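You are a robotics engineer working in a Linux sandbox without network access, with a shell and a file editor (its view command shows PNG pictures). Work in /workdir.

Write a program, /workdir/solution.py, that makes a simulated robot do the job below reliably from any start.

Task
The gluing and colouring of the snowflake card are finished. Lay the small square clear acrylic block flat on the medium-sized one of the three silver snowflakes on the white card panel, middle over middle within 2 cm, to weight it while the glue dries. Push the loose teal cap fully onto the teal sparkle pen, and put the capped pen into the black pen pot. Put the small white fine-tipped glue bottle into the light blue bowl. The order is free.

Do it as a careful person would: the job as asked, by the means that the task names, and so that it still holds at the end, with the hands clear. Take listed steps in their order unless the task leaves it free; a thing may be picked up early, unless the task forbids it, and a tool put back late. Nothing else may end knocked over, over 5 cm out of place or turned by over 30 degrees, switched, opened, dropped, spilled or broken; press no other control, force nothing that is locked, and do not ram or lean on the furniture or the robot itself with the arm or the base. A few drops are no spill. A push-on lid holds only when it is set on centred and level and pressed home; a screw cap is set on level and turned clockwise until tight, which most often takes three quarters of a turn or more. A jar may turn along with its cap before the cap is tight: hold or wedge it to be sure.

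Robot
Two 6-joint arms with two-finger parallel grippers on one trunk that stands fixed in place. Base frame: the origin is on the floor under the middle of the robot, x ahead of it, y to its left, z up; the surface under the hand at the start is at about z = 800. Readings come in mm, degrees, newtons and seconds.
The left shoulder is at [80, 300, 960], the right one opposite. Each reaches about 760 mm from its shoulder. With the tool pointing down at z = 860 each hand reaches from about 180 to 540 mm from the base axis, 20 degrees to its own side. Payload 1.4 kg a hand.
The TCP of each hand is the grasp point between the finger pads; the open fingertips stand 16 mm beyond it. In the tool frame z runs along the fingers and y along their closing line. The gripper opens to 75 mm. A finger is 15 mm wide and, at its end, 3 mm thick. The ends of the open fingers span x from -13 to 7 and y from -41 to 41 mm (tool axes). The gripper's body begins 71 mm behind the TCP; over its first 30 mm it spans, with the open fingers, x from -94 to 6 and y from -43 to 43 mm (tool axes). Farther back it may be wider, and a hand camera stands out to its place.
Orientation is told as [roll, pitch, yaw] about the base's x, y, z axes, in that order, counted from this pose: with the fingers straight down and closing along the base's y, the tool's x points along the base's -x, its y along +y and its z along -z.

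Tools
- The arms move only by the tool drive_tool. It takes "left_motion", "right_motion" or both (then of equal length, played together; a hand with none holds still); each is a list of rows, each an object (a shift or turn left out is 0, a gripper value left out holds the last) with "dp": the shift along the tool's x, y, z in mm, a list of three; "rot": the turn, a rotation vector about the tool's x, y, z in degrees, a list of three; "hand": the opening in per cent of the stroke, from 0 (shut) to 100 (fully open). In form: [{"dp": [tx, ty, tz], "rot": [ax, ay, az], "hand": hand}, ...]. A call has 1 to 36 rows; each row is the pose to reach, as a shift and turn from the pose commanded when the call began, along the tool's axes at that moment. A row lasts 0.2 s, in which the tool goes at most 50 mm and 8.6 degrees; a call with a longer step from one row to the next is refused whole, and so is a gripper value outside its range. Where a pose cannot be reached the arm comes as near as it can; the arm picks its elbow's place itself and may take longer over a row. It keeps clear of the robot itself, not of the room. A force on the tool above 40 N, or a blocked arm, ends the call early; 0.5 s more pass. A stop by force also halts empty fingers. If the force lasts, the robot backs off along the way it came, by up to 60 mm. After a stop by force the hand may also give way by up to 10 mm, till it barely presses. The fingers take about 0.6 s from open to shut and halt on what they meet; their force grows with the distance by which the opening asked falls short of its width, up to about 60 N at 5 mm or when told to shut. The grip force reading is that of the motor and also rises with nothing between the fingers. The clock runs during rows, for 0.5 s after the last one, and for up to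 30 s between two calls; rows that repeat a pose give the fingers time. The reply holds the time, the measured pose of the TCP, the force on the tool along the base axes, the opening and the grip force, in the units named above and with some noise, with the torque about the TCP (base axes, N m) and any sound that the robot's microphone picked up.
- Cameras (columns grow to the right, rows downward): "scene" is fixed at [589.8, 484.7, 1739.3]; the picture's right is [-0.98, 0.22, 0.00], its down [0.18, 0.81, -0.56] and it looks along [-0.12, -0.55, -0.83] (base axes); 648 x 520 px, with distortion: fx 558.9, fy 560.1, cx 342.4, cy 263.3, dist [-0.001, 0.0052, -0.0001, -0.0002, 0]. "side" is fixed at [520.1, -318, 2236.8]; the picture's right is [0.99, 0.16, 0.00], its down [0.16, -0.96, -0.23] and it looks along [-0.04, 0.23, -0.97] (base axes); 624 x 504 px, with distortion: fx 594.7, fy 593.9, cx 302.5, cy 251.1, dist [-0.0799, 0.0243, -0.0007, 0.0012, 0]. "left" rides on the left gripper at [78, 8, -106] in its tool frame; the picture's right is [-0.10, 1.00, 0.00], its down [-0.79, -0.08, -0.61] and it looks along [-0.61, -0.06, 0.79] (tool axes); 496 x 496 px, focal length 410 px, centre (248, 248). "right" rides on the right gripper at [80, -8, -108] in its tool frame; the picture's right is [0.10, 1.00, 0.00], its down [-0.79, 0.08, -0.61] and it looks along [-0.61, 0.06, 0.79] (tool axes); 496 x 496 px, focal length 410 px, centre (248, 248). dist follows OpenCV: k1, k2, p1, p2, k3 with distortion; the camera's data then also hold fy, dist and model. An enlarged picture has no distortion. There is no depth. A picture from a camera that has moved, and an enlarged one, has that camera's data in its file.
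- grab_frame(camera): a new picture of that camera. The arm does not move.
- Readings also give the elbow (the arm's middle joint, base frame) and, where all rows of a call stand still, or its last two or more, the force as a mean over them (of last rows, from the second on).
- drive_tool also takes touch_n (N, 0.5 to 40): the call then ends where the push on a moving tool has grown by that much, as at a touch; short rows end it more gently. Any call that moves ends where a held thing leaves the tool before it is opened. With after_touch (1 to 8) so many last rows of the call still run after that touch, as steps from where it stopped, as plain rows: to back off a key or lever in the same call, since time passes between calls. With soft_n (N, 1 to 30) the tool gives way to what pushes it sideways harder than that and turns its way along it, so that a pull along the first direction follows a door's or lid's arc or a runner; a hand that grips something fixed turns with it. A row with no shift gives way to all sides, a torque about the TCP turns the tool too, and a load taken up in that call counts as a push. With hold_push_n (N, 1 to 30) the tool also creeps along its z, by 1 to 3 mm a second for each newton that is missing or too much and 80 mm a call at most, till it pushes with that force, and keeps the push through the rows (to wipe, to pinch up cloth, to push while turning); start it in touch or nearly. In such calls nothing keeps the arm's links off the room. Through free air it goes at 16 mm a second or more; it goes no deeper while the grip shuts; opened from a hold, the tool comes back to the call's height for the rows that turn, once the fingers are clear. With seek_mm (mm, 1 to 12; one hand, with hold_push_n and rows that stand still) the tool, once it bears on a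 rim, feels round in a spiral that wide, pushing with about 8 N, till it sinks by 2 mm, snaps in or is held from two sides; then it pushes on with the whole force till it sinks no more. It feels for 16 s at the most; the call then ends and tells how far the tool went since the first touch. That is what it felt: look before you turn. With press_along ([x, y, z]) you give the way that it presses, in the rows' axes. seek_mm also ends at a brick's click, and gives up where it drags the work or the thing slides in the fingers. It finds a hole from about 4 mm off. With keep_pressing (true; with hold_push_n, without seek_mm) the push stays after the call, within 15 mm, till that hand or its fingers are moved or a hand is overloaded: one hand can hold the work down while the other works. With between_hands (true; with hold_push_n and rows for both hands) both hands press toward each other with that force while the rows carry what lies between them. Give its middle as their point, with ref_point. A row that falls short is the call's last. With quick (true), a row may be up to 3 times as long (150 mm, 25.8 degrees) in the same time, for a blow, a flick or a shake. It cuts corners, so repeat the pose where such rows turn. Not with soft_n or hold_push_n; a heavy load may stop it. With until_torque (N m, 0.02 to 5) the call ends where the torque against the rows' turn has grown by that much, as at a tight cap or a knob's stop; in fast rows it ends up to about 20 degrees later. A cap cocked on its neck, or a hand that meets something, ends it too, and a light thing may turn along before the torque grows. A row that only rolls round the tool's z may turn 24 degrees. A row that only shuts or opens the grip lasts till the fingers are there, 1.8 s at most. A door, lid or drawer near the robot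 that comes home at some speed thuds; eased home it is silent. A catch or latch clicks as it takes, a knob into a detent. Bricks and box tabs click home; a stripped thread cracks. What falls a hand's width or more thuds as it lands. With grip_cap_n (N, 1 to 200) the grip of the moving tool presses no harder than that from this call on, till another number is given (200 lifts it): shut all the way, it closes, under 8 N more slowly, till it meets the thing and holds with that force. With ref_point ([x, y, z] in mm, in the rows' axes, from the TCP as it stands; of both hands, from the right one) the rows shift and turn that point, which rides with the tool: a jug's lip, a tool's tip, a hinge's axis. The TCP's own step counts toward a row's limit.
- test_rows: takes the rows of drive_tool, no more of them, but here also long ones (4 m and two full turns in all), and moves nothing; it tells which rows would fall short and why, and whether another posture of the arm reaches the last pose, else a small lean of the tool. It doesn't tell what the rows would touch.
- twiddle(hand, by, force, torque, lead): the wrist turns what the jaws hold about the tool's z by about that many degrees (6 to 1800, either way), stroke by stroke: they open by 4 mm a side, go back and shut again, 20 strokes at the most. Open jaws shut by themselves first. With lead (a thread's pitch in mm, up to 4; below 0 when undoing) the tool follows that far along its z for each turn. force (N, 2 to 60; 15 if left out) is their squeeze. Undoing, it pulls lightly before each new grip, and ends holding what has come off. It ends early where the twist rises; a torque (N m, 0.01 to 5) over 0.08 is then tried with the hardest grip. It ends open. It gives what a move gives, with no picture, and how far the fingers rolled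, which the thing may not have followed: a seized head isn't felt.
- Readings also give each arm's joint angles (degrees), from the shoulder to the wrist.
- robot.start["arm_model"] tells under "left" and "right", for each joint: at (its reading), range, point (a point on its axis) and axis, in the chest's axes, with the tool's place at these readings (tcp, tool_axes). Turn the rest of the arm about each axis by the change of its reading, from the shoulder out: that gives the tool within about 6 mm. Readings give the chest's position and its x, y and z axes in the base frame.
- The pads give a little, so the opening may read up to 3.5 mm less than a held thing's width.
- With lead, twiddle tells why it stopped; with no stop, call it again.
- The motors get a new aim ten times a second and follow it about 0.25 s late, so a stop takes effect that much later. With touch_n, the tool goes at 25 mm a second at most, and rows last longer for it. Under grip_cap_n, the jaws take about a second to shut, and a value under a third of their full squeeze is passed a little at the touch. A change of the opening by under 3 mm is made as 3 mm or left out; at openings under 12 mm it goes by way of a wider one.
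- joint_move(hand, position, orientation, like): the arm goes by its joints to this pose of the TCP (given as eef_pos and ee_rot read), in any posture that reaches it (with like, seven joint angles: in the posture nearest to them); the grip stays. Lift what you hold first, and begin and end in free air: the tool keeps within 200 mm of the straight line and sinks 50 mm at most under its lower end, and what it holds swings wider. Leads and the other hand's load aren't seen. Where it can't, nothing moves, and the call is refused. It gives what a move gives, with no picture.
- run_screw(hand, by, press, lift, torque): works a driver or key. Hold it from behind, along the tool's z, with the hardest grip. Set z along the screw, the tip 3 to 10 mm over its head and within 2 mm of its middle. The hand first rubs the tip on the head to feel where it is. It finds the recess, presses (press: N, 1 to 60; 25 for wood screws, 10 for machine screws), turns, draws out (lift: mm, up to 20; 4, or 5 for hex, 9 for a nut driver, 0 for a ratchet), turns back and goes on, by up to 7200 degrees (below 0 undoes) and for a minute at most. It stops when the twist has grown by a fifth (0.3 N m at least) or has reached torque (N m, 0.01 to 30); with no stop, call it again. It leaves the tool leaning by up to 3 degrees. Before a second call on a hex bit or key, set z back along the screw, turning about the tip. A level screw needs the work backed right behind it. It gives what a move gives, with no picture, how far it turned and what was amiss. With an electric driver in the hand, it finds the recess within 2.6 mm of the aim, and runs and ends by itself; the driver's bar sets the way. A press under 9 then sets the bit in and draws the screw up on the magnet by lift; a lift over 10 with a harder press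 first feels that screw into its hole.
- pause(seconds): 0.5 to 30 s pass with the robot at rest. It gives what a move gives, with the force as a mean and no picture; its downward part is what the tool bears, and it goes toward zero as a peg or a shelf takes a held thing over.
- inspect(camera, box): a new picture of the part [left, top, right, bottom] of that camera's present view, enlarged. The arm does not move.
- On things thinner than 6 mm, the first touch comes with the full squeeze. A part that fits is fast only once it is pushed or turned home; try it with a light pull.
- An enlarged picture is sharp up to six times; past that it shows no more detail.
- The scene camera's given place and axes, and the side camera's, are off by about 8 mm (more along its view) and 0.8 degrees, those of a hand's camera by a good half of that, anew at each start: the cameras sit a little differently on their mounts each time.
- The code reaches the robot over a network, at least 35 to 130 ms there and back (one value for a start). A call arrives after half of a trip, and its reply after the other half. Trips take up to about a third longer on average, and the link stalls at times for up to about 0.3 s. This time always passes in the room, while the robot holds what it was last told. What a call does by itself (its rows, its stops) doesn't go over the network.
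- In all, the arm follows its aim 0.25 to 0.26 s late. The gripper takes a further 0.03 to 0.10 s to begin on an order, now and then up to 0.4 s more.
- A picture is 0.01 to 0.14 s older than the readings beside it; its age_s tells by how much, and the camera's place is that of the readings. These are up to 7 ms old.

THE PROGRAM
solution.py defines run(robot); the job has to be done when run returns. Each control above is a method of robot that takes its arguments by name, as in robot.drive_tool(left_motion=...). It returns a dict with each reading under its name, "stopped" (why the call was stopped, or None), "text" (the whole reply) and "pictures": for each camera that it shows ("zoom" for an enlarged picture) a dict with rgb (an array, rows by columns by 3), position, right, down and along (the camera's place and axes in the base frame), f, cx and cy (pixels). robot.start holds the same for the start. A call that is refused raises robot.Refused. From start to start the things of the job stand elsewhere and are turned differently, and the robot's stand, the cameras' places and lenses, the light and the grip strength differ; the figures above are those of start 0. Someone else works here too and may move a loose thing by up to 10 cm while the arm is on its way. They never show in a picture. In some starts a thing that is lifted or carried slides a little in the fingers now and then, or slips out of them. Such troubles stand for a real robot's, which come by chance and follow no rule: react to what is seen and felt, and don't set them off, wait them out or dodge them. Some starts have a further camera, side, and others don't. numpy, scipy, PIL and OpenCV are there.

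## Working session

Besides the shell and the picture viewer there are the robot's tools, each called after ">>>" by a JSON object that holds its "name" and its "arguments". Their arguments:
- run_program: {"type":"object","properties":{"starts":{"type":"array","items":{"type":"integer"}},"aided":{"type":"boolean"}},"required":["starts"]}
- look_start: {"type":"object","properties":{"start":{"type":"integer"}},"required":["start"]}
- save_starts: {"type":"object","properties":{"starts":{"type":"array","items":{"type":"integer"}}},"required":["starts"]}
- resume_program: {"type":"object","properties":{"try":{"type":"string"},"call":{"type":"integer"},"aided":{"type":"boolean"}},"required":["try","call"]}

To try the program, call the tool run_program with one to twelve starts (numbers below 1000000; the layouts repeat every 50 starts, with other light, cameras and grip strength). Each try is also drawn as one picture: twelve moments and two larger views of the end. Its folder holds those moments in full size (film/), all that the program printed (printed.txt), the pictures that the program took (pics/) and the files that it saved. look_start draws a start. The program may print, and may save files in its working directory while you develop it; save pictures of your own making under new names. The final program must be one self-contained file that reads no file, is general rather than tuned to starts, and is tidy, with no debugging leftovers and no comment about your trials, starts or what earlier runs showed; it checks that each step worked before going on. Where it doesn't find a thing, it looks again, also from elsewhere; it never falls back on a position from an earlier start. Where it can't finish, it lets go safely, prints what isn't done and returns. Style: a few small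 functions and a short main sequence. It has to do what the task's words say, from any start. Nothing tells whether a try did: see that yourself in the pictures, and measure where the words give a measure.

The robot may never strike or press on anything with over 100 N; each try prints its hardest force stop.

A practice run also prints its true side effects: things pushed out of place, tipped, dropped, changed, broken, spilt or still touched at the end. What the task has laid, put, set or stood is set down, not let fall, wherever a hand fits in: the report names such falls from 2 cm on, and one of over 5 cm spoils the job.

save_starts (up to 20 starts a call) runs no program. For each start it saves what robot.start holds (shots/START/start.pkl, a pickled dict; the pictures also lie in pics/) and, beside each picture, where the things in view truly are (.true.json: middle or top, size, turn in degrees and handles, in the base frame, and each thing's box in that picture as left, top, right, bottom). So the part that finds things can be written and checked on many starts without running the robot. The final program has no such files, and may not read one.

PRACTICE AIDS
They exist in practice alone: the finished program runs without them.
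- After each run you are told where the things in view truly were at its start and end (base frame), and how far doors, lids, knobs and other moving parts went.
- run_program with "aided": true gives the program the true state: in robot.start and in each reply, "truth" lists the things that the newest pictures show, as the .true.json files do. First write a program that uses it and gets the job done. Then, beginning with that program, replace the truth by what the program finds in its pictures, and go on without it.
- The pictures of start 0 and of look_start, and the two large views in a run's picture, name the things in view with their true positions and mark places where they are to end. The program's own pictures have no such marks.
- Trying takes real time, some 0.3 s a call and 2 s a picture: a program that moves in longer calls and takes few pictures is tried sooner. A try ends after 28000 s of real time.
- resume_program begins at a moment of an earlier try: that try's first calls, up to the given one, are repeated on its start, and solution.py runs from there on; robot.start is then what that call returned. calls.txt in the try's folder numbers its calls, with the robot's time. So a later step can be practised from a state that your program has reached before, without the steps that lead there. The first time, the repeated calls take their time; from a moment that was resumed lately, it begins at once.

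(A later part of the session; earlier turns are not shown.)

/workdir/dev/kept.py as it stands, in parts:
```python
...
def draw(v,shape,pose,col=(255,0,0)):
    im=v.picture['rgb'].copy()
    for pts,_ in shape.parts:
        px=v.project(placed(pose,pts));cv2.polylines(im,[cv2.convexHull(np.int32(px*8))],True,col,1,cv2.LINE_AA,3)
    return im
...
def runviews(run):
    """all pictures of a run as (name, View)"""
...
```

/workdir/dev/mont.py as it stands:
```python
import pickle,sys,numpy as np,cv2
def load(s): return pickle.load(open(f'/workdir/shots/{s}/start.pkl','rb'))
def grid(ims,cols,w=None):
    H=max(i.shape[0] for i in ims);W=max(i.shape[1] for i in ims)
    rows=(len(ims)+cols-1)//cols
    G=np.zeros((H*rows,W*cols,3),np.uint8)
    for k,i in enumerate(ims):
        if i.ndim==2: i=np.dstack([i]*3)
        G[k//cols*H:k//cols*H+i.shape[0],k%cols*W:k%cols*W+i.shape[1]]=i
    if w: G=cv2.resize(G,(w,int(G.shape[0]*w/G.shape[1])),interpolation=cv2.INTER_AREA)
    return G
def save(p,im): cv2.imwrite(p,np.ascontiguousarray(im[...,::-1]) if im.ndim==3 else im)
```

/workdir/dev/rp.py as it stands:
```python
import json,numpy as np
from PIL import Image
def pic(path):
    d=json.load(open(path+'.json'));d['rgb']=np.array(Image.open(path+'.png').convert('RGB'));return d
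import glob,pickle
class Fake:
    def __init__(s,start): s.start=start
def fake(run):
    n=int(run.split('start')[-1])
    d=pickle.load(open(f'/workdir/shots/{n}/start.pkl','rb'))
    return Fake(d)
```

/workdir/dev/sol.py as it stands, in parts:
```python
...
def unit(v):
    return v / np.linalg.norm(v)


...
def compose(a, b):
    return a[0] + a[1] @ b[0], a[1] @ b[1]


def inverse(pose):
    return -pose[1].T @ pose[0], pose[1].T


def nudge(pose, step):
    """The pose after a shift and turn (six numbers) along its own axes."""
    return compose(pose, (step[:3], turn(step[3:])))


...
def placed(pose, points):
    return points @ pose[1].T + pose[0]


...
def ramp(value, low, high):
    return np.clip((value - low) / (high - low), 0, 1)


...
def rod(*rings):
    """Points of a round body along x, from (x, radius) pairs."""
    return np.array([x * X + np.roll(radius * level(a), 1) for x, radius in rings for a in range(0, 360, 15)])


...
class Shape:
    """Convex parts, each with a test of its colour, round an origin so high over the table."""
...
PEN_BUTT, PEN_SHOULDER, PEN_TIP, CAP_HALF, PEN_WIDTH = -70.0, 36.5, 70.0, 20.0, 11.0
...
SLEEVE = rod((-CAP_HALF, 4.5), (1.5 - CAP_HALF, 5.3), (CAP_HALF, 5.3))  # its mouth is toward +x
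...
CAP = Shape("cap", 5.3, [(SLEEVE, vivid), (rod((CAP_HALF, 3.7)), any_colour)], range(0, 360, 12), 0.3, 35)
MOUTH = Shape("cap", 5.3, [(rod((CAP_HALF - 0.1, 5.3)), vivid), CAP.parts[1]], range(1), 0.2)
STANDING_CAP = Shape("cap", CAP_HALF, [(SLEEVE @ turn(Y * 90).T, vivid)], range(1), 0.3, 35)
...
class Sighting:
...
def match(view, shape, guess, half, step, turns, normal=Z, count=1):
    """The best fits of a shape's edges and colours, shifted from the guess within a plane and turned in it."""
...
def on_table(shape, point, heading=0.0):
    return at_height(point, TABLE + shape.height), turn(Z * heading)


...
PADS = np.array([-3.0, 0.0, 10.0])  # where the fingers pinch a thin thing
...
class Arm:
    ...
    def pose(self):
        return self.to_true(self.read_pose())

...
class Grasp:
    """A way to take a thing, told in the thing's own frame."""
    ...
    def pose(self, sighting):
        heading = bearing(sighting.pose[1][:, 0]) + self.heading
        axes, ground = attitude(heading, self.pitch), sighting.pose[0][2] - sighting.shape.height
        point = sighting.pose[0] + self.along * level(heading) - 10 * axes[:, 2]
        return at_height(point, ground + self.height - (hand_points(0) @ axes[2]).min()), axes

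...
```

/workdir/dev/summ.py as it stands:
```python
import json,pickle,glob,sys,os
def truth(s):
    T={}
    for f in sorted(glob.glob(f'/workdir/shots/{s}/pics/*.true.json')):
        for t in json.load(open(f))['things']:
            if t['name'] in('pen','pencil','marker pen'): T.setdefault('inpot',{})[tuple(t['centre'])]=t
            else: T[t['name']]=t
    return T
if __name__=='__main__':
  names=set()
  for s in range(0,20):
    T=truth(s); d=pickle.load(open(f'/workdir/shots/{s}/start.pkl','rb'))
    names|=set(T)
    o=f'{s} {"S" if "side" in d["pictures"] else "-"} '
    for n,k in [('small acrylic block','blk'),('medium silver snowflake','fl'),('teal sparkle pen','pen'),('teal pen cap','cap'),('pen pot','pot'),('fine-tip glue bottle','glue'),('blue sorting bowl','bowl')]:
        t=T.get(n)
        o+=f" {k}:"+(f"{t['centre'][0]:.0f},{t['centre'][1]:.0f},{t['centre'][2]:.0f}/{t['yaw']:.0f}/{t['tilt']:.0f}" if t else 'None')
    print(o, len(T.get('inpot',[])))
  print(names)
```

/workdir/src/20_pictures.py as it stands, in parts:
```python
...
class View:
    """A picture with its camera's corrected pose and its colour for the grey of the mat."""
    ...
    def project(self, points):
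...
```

View /workdir/v/k47.png

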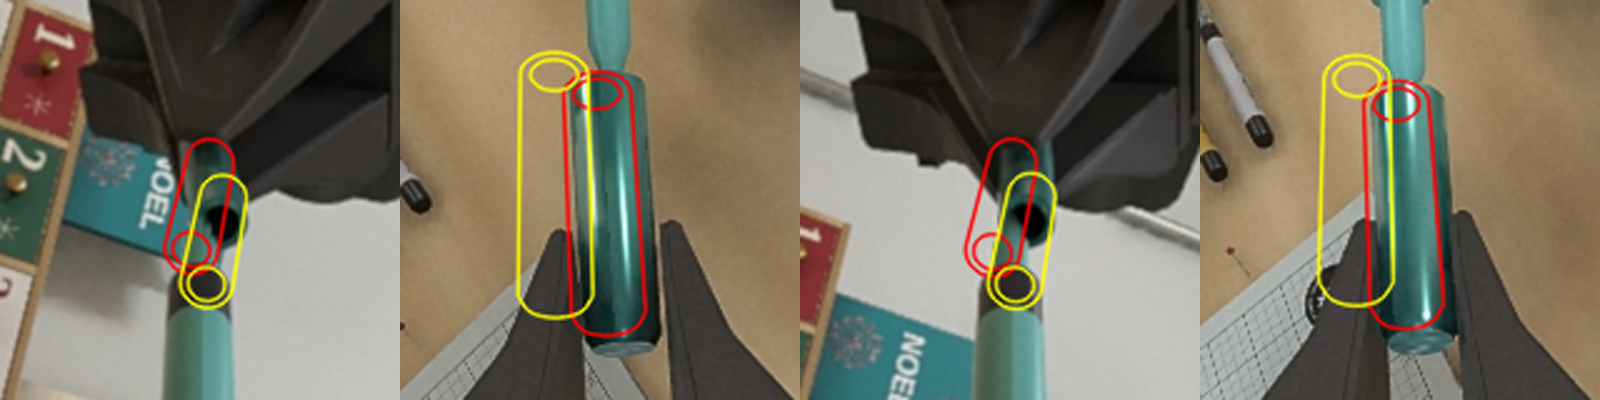

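```bash
cd /workdir/dev; cat > k47b.py <<'E'
from kept import *
import re
def frames(run):
    b,names,get=runviews(run);out=[]
    for a,c in zip(names,names[1:]):
        if a.endswith('right') and c.endswith('left'):
            r,l=get(a),get(c)
            if r.pose[0][2]>900 and l.pose[0][2]>900 and np.linalg.norm(r.pose[0]-l.pose[0])<420: out.append((a,r,l))
    return b,out
if __name__=='__main__':
    ims=[]
    for run,idx in (('047_start89',(0,1,2)),('047_start84',(0,1,2))):
        b,F=frames(run);print(run,len(F),[f[0][:3] for f in F])
        for i in idx:
            a,r,l=F[i]
            tool=compose(l.pose,inverse(nudge(b.left.mount,b.left.errors[15:21])));p=placed(tool,PADS)
            for v in (r,l):
                c=v.project(p).astype(int).clip(80,416);ims.append(cv2.resize(v.picture['rgb'][c[1]-80:c[1]+80,c[0]-80:c[0]+80],(320,320),interpolation=cv2.INTER_CUBIC))
    save('/workdir/v/k47.png',grid(ims,6))
E
timeout 200 python3 k47b.py
```

```text
Traceback (most recent call last):
  File "/workdir/dev/k47b.py", line 13, in <module>
    b,F=frames(run);print(run,len(F),[f[0][:3] for f in F])
        ~~~~~~^^^^^
  File "/workdir/dev/k47b.py", line 4, in frames
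    b,names,get=runviews(run);out=[]
                ~~~~~~~~^^^^^
  File "/workdir/dev/kept.py", line 24, in runviews
    st=pickle.load(open(f'/workdir/runs/{run}/state.pkl','rb'));b=Bench(fake(run))
                                                                        ~~~~^^^^^
  File "/workdir/dev/rp.py", line 10, in fake
    d=pickle.load(open(f'/workdir/shots/{n}/start.pkl','rb'))
                  ~~~~^^^^^^^^^^^^^^^^^^^^^^^^^^^^^^^^^^^^^^
FileNotFoundError: [Errno 2] No such file or directory: '/workdir/shots/89/start.pkl'
```

View /workdir/v/k47.png

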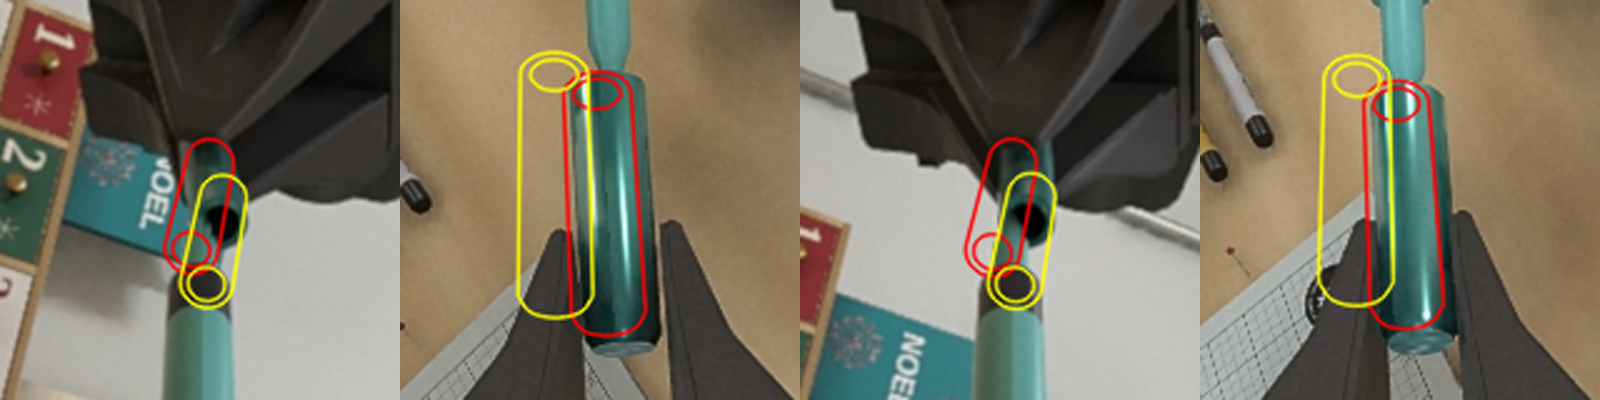

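>>> {"name": "save_starts", "arguments": {"starts": [56,57,58,59,60,61,62,63,64,65,66,67,68,69,70,71,72,73,74,75]}}

```text
shots/56: start.pkl, pics/000_scene.true.json, pics/000_right.true.json, pics/000_left.true.json, pics/000_side.true.json
shots/57: start.pkl, pics/000_scene.true.json, pics/000_right.true.json, pics/000_left.true.json, pics/000_side.true.json
shots/58: start.pkl, pics/000_scene.true.json, pics/000_right.true.json, pics/000_left.true.json, pics/000_side.true.json
shots/59: start.pkl, pics/000_scene.true.json, pics/000_right.true.json, pics/000_left.true.json, pics/000_side.true.json
shots/60: start.pkl, pics/000_scene.true.json, pics/000_right.true.json, pics/000_left.true.json, pics/000_side.true.json
shots/61: start.pkl, pics/000_scene.true.json, pics/000_right.true.json, pics/000_left.true.json, pics/000_side.true.json
shots/62: start.pkl, pics/000_scene.true.json, pics/000_right.true.json, pics/000_left.true.json, pics/000_side.true.json
shots/63: start.pkl, pics/000_scene.true.json, pics/000_right.true.json, pics/000_left.true.json, pics/000_side.true.json
shots/64: start.pkl, pics/000_scene.true.json, pics/000_right.true.json, pics/000_left.true.json, pics/000_side.true.json
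shots/65: start.pkl, pics/000_scene.true.json, pics/000_right.true.json, pics/000_left.true.json, pics/000_side.true.json
shots/66: start.pkl, pics/000_scene.true.json, pics/000_right.true.json, pics/000_left.true.json, pics/000_side.true.json
shots/67: start.pkl, pics/000_scene.true.json, pics/000_right.true.json, pics/000_left.true.json, pics/000_side.true.json
shots/68: start.pkl, pics/000_scene.true.json, pics/000_right.true.json, pics/000_left.true.json, pics/000_side.true.json
shots/69: start.pkl, pics/000_scene.true.json, pics/000_right.true.json, pics/000_left.true.json, pics/000_side.true.json
shots/70: start.pkl, pics/000_scene.true.json, pics/000_right.true.json, pics/000_left.true.json, pics/000_side.true.json
shots/71: start.pkl, pics/000_scene.true.json, pics/000_right.true.json, pics/000_left.true.json, pics/000_side.true.json
shots/72: start.pkl, pics/000_scene.true.json, pics/000_right.true.json, pics/000_left.true.json, pics/000_side.true.json
shots/73: start.pkl, pics/000_scene.true.json, pics/000_right.true.json, pics/000_left.true.json, pics/000_side.true.json
shots/74: start.pkl, pics/000_scene.true.json, pics/000_right.true.json, pics/000_left.true.json, pics/000_side.true.json
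shots/75: start.pkl, pics/000_scene.true.json, pics/000_right.true.json, pics/000_left.true.json, pics/000_side.true.json
```

>>> {"name": "save_starts", "arguments": {"starts": [76,77,78,79,80,81,82,83,84,85,86,87,88,89,122,51,52,53,54,55]}}

```text
shots/76: start.pkl, pics/000_scene.true.json, pics/000_right.true.json, pics/000_left.true.json, pics/000_side.true.json
shots/77: start.pkl, pics/000_scene.true.json, pics/000_right.true.json, pics/000_left.true.json, pics/000_side.true.json
shots/78: start.pkl, pics/000_scene.true.json, pics/000_right.true.json, pics/000_left.true.json, pics/000_side.true.json
shots/79: start.pkl, pics/000_scene.true.json, pics/000_right.true.json, pics/000_left.true.json, pics/000_side.true.json
shots/80: start.pkl, pics/000_scene.true.json, pics/000_right.true.json, pics/000_left.true.json, pics/000_side.true.json
shots/81: start.pkl, pics/000_scene.true.json, pics/000_right.true.json, pics/000_left.true.json, pics/000_side.true.json
shots/82: start.pkl, pics/000_scene.true.json, pics/000_right.true.json, pics/000_left.true.json, pics/000_side.true.json
shots/83: start.pkl, pics/000_scene.true.json, pics/000_right.true.json, pics/000_left.true.json, pics/000_side.true.json
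shots/84: start.pkl, pics/000_scene.true.json, pics/000_right.true.json, pics/000_left.true.json, pics/000_side.true.json
shots/85: start.pkl, pics/000_scene.true.json, pics/000_right.true.json, pics/000_left.true.json, pics/000_side.true.json
shots/86: start.pkl, pics/000_scene.true.json, pics/000_right.true.json, pics/000_left.true.json, pics/000_side.true.json
shots/87: start.pkl, pics/000_scene.true.json, pics/000_right.true.json, pics/000_left.true.json, pics/000_side.true.json
shots/88: start.pkl, pics/000_scene.true.json, pics/000_right.true.json, pics/000_left.true.json, pics/000_side.true.json
shots/89: start.pkl, pics/000_scene.true.json, pics/000_right.true.json, pics/000_left.true.json, pics/000_side.true.json
shots/122: start.pkl, pics/000_scene.true.json, pics/000_right.true.json, pics/000_left.true.json, pics/000_side.true.json
shots/51: start.pkl, pics/000_scene.true.json, pics/000_right.true.json, pics/000_left.true.json, pics/000_side.true.json
shots/52: start.pkl, pics/000_scene.true.json, pics/000_right.true.json, pics/000_left.true.json, pics/000_side.true.json
shots/53: start.pkl, pics/000_scene.true.json, pics/000_right.true.json, pics/000_left.true.json, pics/000_side.true.json
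shots/54: start.pkl, pics/000_scene.true.json, pics/000_right.true.json, pics/000_left.true.json, pics/000_side.true.json
shots/55: start.pkl, pics/000_scene.true.json, pics/000_right.true.json, pics/000_left.true.json, pics/000_side.true.json
```

```bash
cd /workdir/dev; timeout 200 python3 k47b.py
```

```text
047_start89 61 ['201', '205', '208', '211', '214', '217', '227', '246', '249', '252', '255', '258', '261', '264', '267', '270', '274', '283', '286', '289', '292', '301', '335', '443', '446', '449', '452', '455', '458', '461', '464', '467', '470', '480', '483', '486', '489', '492', '495', '498', '501', '504', '507', '510', '513', '516', '542', '547', '550', '553', '556', '559', '562', '565', '568', '571', '574', '577', '580', '583', '589']
047_start84 17 ['238', '241', '258', '262', '265', '268', '271', '274', '277', '280', '283', '286', '289', '292', '295', '299', '304']
```

View /workdir/v/k47.png

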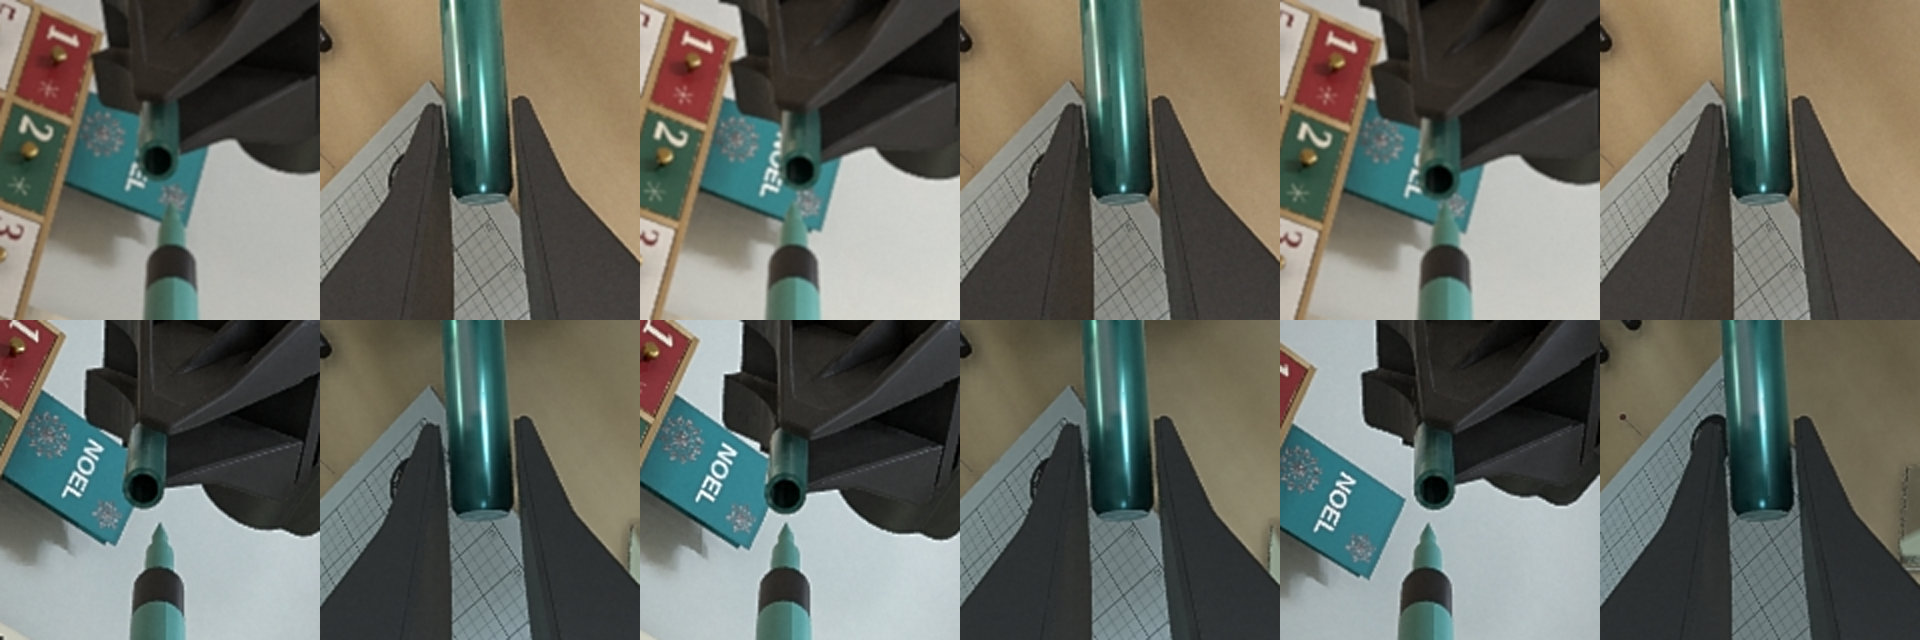

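```bash
cd /workdir/dev; cat > k47c.py <<'E'
from k47b import *
import os
OUT={}
for d in sorted(glob.glob('/workdir/runs/04[5-7]_*')+glob.glob('/workdir/runs/03[679]_*')):
    run=d.split('/')[-1];log=open(d+'/log.txt').read()
    m=re.findall(r'lift cap@.* left h-?\d+ p(\d+)',log)
    if not m or not os.path.exists(f"/workdir/shots/{run.split('start')[1]}"): continue
    b,F=frames(run)
    # split in sequences at large gaps
    seqs=[[]]
    for f in F:
        if seqs[-1] and int(f[0][:3])-int(seqs[-1][-1][0][:3])>30: seqs.append([])
        seqs[-1].append(f)
    for k,(s,p) in enumerate(zip([s for s in seqs if len(s)>4],m)):
        cap=Sighting(STANDING_CAP,on_table(STANDING_CAP,np.array([460,100,0.])))
        held=nudge(compose(inverse(Grasp(b.left,0,int(p),0,0,24).pose(cap)),cap.pose),np.r_[0,0,0,Y*90])
        fr=[]
        for a,r,l in s:
            tools=[compose(v.pose,inverse(nudge(arm.mount,arm.errors[15:21]))) for v,arm in ((r,b.right),(l,b.left))]
            def crop(v):
                c=v.project(placed(tools[1],PADS)).astype(int).clip(140,356)-140;pic={k:x for k,x in v.picture.items()}
                pic['rgb']=v.picture['rgb'][c[1]:c[1]+280,c[0]:c[0]+280].copy();pic['cx']-=c[0];pic['cy']-=c[1];return (pic,v.pose,v.grey)
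            fr.append((a,crop(r),crop(l),tools))
        OUT[run,k]=(int(p),held,fr)
print(len(OUT),sum(len(v[2]) for v in OUT.values()),[ (k[0][4:],v[0]) for k,v in OUT.items() if v[0]!=61])
pickle.dump(OUT,open('/tmp/capseq.pkl','wb'))
E
timeout 550 python3 k47c.py
```

```text
61 894 [('start38', 56), ('start27', 50), ('start33', 50), ('start34', 50), ('start60', 56), ('start61', 56), ('start63', 56), ('start77', 50), ('start83', 50), ('start84', 50), ('start88', 56), ('start89', 50)]
```

```bash
cd /workdir/dev; cat > k47d.py <<'E'
from kept import *
from multiprocessing import Pool
S=pickle.load(open('/tmp/capseq.pkl','rb'))
def hollow(colour): return ramp(-colour.mean(axis=2),1.2,1.9)
def tri2(views,shapes,pose,sched=((14, 0.7, 2.5), (7, 0.45, 1.0), (7, 0.35, 0.3))):
    for half,step,angle in sched:
        scores=[]
        for view,shape in zip(views,shapes):
            turns = np.arange(-4, 5) if len(shape.turns) > 1 else np.zeros(1)
            found=match(view,shape,pose,half,step,angle*turns,unit(view.pose[0]-pose[0]))[0]
            pose=found.pose if found.score>0.22 else pose;scores.append(found.score)
    return pose,scores
RING=rod((CAP_HALF - 0.1, 5.3));HOLE=rod((CAP_HALF,3.7))
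V={'A':(CAP,CAP),
   'mouth':(MOUTH,CAP),
   'mouthdark':(Shape('cap',5.3,[(RING,vivid),(HOLE,hollow)],range(1),.2),CAP),
   'frontdark':(Shape('cap',5.3,[(rod((8,5.3),(CAP_HALF-.1,5.3)),vivid),(HOLE,hollow)],range(1),.2),CAP),
   'wholedark':(Shape('cap',5.3,[(SLEEVE,vivid),(HOLE,hollow)],range(1),.2),CAP)}
def job(a):
    key,var=a;p,held,fr=S[key];out=[]
    for name,r,l,tools in fr[:14]:
        pose,s=tri2([View(*r),View(*l)],V[var],compose(tools[1],held))
        h=compose(inverse(tools[1]),pose)
        if max(s)>=0.1 and np.linalg.norm(placed(inverse(h),PADS)[1:])<=15: held=h
        out.append((h,s))
    return a,out
if __name__=='__main__':
    import os
    R=pickle.load(open('/tmp/capres.pkl','rb')) if os.path.exists('/tmp/capres.pkl') else {}
    with Pool(2) as P: R.update(P.map(job,[(k,v) for k in S for v in sys.argv[1:]]))
    pickle.dump(R,open('/tmp/capres.pkl','wb'))
E
export OMP_NUM_THREADS=1 OPENBLAS_NUM_THREADS=1; time timeout 570 python3 k47d.py A mouthdark frontdark
```

```text
real	2m11.770s
user	4m17.716s
sys	0m0.979s
```

```bash
cd /workdir/dev; export OMP_NUM_THREADS=1 OPENBLAS_NUM_THREADS=1; timeout 400 python3 k47d.py mouth wholedark; cat > k47e.py <<'E'
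from k47d import *
R=pickle.load(open('/tmp/capres.pkl','rb'));vs=sorted({v for k,v in R})
print(vs)
tot={v:[] for v in vs}
for k in S:
    mouths={v:np.array([placed(h,CAP_HALF*X) for h,s in R[k,v]]) for v in vs}
    ref=np.median(np.vstack([mouths[v][:3] for v in vs if v!='A']),axis=0)
    dev={v:np.linalg.norm(mouths[v]-ref,axis=1) for v in vs}
    for v in vs: tot[v].append((dev[v][:4].max(),dev[v][:8].max(),dev[v].max()))
    if max(d.max() for d in dev.values())>2.5: print(k[0][4:],k[1],S[k][0],*[f'| {dev[v][:4].max():.1f} {dev[v].max():.1f} s{R[k,v][0][1][0]:.2f}' for v in vs])
for v in vs:
    t=np.array(tot[v]);print(v,np.median(t,0),t.max(0),(t>2.5).sum(0),'first score min/med',np.round(np.percentile([R[k,v][0][1][0] for k in S],[0,10,50]),2).tolist())
E
python3 k47e.py
```

```text
['A', 'frontdark', 'mouth', 'mouthdark', 'wholedark']
start11 0 61 | 0.5 3.4 s0.35 | 0.4 0.4 s0.49 | 0.4 0.7 s0.64 | 0.4 0.5 s0.60 | 0.4 0.4 s0.34
start25 0 61 | 0.6 3.3 s0.42 | 0.2 2.8 s0.33 | 0.3 3.0 s0.64 | 0.2 2.9 s0.61 | 0.4 2.9 s0.39
start26 0 61 | 0.4 2.7 s0.30 | 0.4 0.5 s0.29 | 0.2 0.4 s0.51 | 0.3 0.5 s0.44 | 0.2 0.3 s0.27
start28 0 61 | 0.3 3.4 s0.42 | 0.2 0.4 s0.40 | 0.3 0.5 s0.64 | 0.3 0.3 s0.58 | 0.3 0.6 s0.37
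start29 0 61 | 0.3 3.0 s0.39 | 0.3 3.0 s0.43 | 0.3 3.1 s0.61 | 0.3 3.1 s0.60 | 0.2 0.5 s0.40
start30 0 61 | 0.3 3.0 s0.34 | 0.5 3.3 s0.43 | 0.3 3.4 s0.62 | 0.4 3.3 s0.60 | 0.3 3.3 s0.32
start31 0 61 | 0.3 4.0 s0.25 | 0.4 3.3 s0.36 | 0.3 3.4 s0.51 | 0.3 3.2 s0.49 | 0.3 3.5 s0.25
start32 0 61 | 0.6 2.5 s0.36 | 0.4 0.5 s0.36 | 0.4 0.4 s0.57 | 0.5 0.5 s0.51 | 0.5 0.5 s0.34
start33 0 50 | 0.4 3.5 s0.27 | 0.2 0.4 s0.36 | 0.4 0.5 s0.51 | 0.2 0.4 s0.48 | 0.3 0.3 s0.25
start34 0 50 | 15.4 15.4 s0.45 | 0.3 0.9 s0.38 | 0.4 0.4 s0.56 | 0.3 0.4 s0.56 | 0.3 0.5 s0.45
start50 0 61 | 0.7 3.6 s0.33 | 0.5 0.7 s0.32 | 0.6 0.7 s0.49 | 0.7 0.8 s0.42 | 0.5 0.8 s0.29
start52 0 61 | 0.4 2.4 s0.22 | 0.3 2.4 s0.35 | 0.3 2.3 s0.58 | 0.3 2.6 s0.54 | 0.3 2.5 s0.26
start54 0 61 | 0.6 5.9 s0.37 | 0.4 0.6 s0.46 | 0.3 0.5 s0.64 | 0.3 0.6 s0.61 | 0.4 0.6 s0.32
start56 0 61 | 0.3 3.1 s0.44 | 0.3 0.5 s0.36 | 0.2 0.7 s0.64 | 0.3 0.5 s0.61 | 0.4 0.4 s0.42
start57 0 61 | 0.4 3.2 s0.39 | 0.3 0.4 s0.35 | 0.3 0.5 s0.62 | 0.3 0.3 s0.59 | 0.4 0.4 s0.35
start62 0 61 | 0.3 1.3 s0.41 | 0.5 2.8 s0.34 | 0.3 0.8 s0.63 | 0.4 2.8 s0.61 | 0.5 0.5 s0.39
start64 0 61 | 2.4 2.4 s0.45 | 2.9 3.0 s0.47 | 2.7 2.9 s0.64 | 3.0 3.0 s0.63 | 2.3 2.8 s0.46
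start68 0 61 | 0.6 5.1 s0.34 | 0.4 0.6 s0.45 | 0.3 0.7 s0.45 | 0.4 0.4 s0.40 | 0.6 0.6 s0.29
start69 0 61 | 0.6 3.6 s0.43 | 0.5 3.1 s0.35 | 0.6 3.0 s0.71 | 0.6 0.6 s0.67 | 0.4 3.3 s0.41
start71 0 61 | 0.3 2.3 s0.42 | 0.3 2.5 s0.37 | 0.3 2.7 s0.63 | 0.4 2.5 s0.59 | 0.3 2.6 s0.40
start73 0 61 | 0.3 3.4 s0.37 | 0.4 0.8 s0.34 | 0.3 1.1 s0.56 | 0.3 0.5 s0.51 | 0.4 0.7 s0.35
start74 0 61 | 0.4 3.2 s0.42 | 0.3 2.1 s0.37 | 0.3 2.3 s0.59 | 0.3 0.3 s0.56 | 0.2 2.2 s0.40
start75 0 61 | 0.5 3.5 s0.40 | 0.6 4.2 s0.37 | 0.4 4.4 s0.65 | 0.5 4.3 s0.64 | 0.3 4.3 s0.35
start76 0 61 | 0.3 4.3 s0.26 | 0.3 0.3 s0.29 | 0.2 0.7 s0.54 | 0.3 0.3 s0.51 | 0.2 0.4 s0.29
start77 0 50 | 0.4 4.6 s0.35 | 0.4 0.5 s0.35 | 0.3 1.0 s0.58 | 0.2 0.5 s0.48 | 0.3 0.4 s0.29
start78 0 61 | 0.4 3.2 s0.45 | 0.4 2.8 s0.37 | 0.1 3.0 s0.63 | 0.2 2.9 s0.62 | 0.3 0.3 s0.40
start79 0 61 | 1.1 1.5 s0.38 | 0.6 1.0 s0.27 | 0.3 1.0 s0.52 | 0.3 0.7 s0.39 | 6.8 7.3 s0.08
start80 0 61 | 0.4 2.6 s0.33 | 0.3 1.6 s0.41 | 0.2 1.5 s0.68 | 0.2 1.7 s0.68 | 0.4 1.6 s0.32
start81 0 61 | 0.4 3.5 s0.29 | 0.4 2.7 s0.36 | 0.4 0.4 s0.54 | 0.4 0.6 s0.52 | 0.7 0.7 s0.29
start82 0 61 | 3.2 3.2 s0.17 | 3.2 3.2 s0.13 | 0.8 0.8 s0.14 | 3.2 3.2 s0.16 | 3.2 3.2 s0.12
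start83 0 50 | 0.4 7.1 s0.22 | 0.5 0.5 s0.33 | 0.3 1.0 s0.46 | 0.4 0.6 s0.37 | 1.4 1.5 s0.21
start84 0 50 | 13.5 13.5 s0.47 | 1.4 1.8 s0.46 | 1.1 2.2 s0.70 | 1.4 1.5 s0.66 | 1.6 1.7 s0.46
start85 0 61 | 0.5 2.9 s0.40 | 0.3 0.3 s0.39 | 0.5 0.5 s0.59 | 0.3 0.4 s0.54 | 0.4 0.5 s0.43
start89 0 50 | 0.8 18.6 s0.32 | 0.6 0.9 s0.44 | 0.3 1.3 s0.63 | 0.6 0.7 s0.58 | 0.3 0.8 s0.27
start89 1 61 | 0.4 13.8 s0.21 | 0.4 0.7 s0.39 | 0.3 0.7 s0.59 | 0.3 0.7 s0.52 | 0.4 0.7 s0.24
A [0.4 0.6 2.5] [15.4 18.6 18.6] [ 3 10 30] first score min/med [0.17, 0.27, 0.37]
frontdark [0.4 0.5 0.7] [3.2 3.2 4.2] [ 2  2 11] first score min/med [0.13, 0.3, 0.36]
mouth [0.3 0.5 0.7] [2.7 2.9 4.4] [1 1 9] first score min/med [0.14, 0.51, 0.6]
mouthdark [0.4 0.4 0.5] [3.2 3.2 4.3] [ 2  2 10] first score min/med [0.16, 0.44, 0.57]
wholedark [0.4 0.4 0.6] [6.8 6.8 7.3] [ 2  3 10] first score min/med [0.08, 0.25, 0.34]
```

```bash
cd /workdir/dev; cat > k47f.py <<'E'
from k47d import *
R=pickle.load(open('/tmp/capres.pkl','rb'));ims=[]
for k in [('047_start82',0),('046_start75',0),('045_start64',0)]:
    fr=S[k][2];print(k,[np.round(s,2).tolist() for h,s in R[k,'mouth']]);print([placed(h,CAP_HALF*X).round(1).tolist() for h,s in R[k,'mouth']])
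    for i in (0,4,min(len(fr),14)-1):
        name,r,l,tools=fr[i];pose=compose(tools[1],R[k,'mouth'][i][0])
        for v in (View(*r),View(*l)):
            im=draw(v,CAP,pose);c=v.project(placed(pose,10*X)).astype(int).clip(70,210);ims.append(cv2.resize(im[c[1]-70:c[1]+70,c[0]-70:c[0]+70],(280,280),interpolation=cv2.INTER_CUBIC))
save('/workdir/v/k47.png',grid(ims,6))
E
python3 k47f.py; grep "creep\|hold" ../runs/047_start82/log.txt | cut -c1-300
```

```text
('047_start82', 0) [[0.14, 0.7], [0.61, 0.68], [0.67, 0.69], [0.64, 0.7], [0.47, 0.69], [0.29, 0.67], [0.08, 0.67], [0.06, 0.67], [0.11, 0.67], [0.22, 0.67], [0.12, 0.68], [0.14, 0.68], [0.11, 0.7], [0.11, 0.7]]
[[10.8, -0.0, 39.3], [10.7, -0.3, 40.0], [11.0, -0.2, 39.4], [11.0, -0.2, 39.1], [11.0, -0.3, 39.4], [10.8, -0.2, 39.1], [10.8, -0.2, 39.1], [10.8, -0.2, 39.1], [10.8, -0.2, 39.1], [11.3, -0.1, 38.7], [11.3, -0.0, 38.7], [11.2, -0.0, 38.6], [11.4, -0.0, 38.8], [11.4, -0.0, 38.8]]
('046_start75', 0) [[0.65, 0.62], [0.56, 0.61], [0.54, 0.61], [0.49, 0.62], [0.22, 0.63], [0.22, 0.62], [0.12, 0.61], [0.22, 0.62], [0.12, 0.62], [0.03, 0.62], [0.03, 0.53], [0.07, 0.6], [0.13, 0.68]]
[[12.0, -0.0, 42.5], [11.9, -0.1, 42.7], [11.9, -0.4, 42.8], [11.8, -0.1, 42.5], [11.9, 0.1, 41.9], [11.9, -0.3, 42.3], [11.9, -0.3, 42.3], [11.9, -0.1, 41.9], [12.2, -0.1, 42.1], [12.1, 0.0, 42.1], [16.0, 0.4, 44.4], [13.8, 0.1, 43.2], [12.0, -0.2, 42.2]]
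('045_start64', 0) [[0.64, 0.6], [0.67, 0.62], [0.59, 0.62], [0.64, 0.62], [0.56, 0.61], [0.11, 0.61], [0.3, 0.59], [0.08, 0.59], [0.08, 0.59], [0.3, 0.59], [0.04, 0.59], [0.03, 0.57], [0.04, 0.6], [0.08, 0.59]]
[[13.5, 0.2, 43.0], [13.2, -0.0, 43.4], [13.4, 0.0, 43.0], [13.4, 0.2, 43.0], [13.5, 0.1, 42.6], [13.5, 0.0, 42.6], [13.3, -0.3, 42.5], [13.3, -0.4, 42.5], [13.6, -0.5, 42.6], [13.7, 0.1, 42.5], [13.7, 0.0, 42.5], [13.4, -0.3, 42.3], [13.9, 0.1, 42.7], [13.6, -0.3, 42.4]]
  creep 17 69/2.4 67/0.5 64/1.7 60/2.4 57/0.9 52/12.2 48/4.2 47/1.2 42/1.4 37/0.3 33/0.1 29/1.2 23/0.7 20/0.7 15/0.7 10/1.4 6/0.4 ang [ 4.6 -1.6]
   hold pen [0.46, 0.5] [ 0.7  3.   3.6  0.  -0.1 -3.4]
```

View /workdir/v/k47.png

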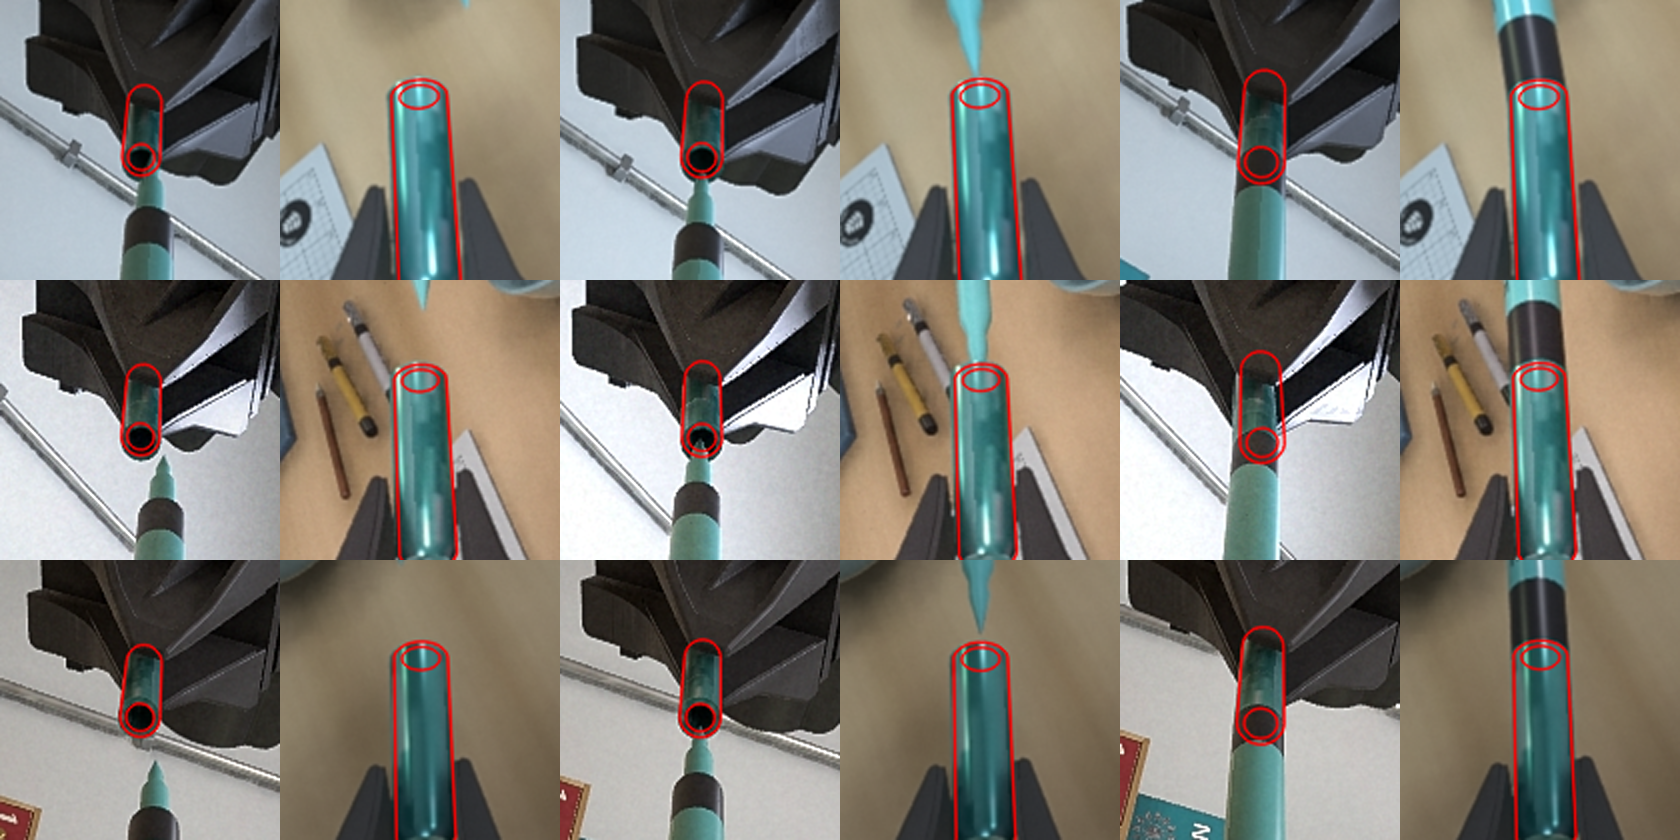

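```bash
cd /workdir && ls src dev && wc -l src/*
```

```text
dev:
__pycache__
build.sh
cal1.pkl
cal2.py
cal3.py
devlog.py
digest.py
e36.py
e43.py
e44.py
evalcal.py
feas.py
fitcal.py
fl_proto.py
geo.py
k1.py
k10.py
k11.py
k12.py
k13.py
k14.py
k15.py
k16.py
k17.py
k18.py
k19.py
k2.py
k20.py
k21.py
k22.py
k23.py
k24.py
k25.py
k26.py
k27.py
k28.py
k29.py
k3.py
k30.py
k31.py
k32.py
k33.py
k34.py
k36.py
k4.py
k42.py
k42b.py
k42c.py
k42d.py
k42e.py
k42f.py
k42g.py
k43.py
k43b.py
k43c.py
k45.py
k45b.py
k46.py
k46b.py
k47.py
k47b.py
k47c.py
k47d.py
k47e.py
k47f.py
k5.py
k6.py
k7.py
k8.py
k9.py
kept.py
kin.py
lastpics.py
lint.py
m_a.py
m_b.py
m_blk.py
m_c.py
m_d.py
m_data.py
m_e.py
m_f.py
m_g.py
m_r.py
m_s.py
m_t.py
m_tmp.py
mat.pkl
mat2.pkl
matpose.py
meet.py
mk.sh
mont.py
overlay.py
plotD.py
recal.py
rp.py
showsnap.py
sol.py
sub.py
summ.py
t_det.py
t_flake.py
t_flake2.py
t_hue.py
t_marker.py
t_meet.py
t_pot.py
t_show.py
t_tri.py
t_wide.py
views010.pkl

src:
00_head.py
10_geometry.py
20_pictures.py
25_things.py
30_arm.py
40_calib.py
50_bench.py
60_handling.py
70_pen.py
80_main.py
   26 src/00_head.py
  110 src/10_geometry.py
  155 src/20_pictures.py
  219 src/25_things.py
  259 src/30_arm.py
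   75 src/40_calib.py
  137 src/50_bench.py
  289 src/60_handling.py
  295 src/70_pen.py
   43 src/80_main.py
 1608 total
```

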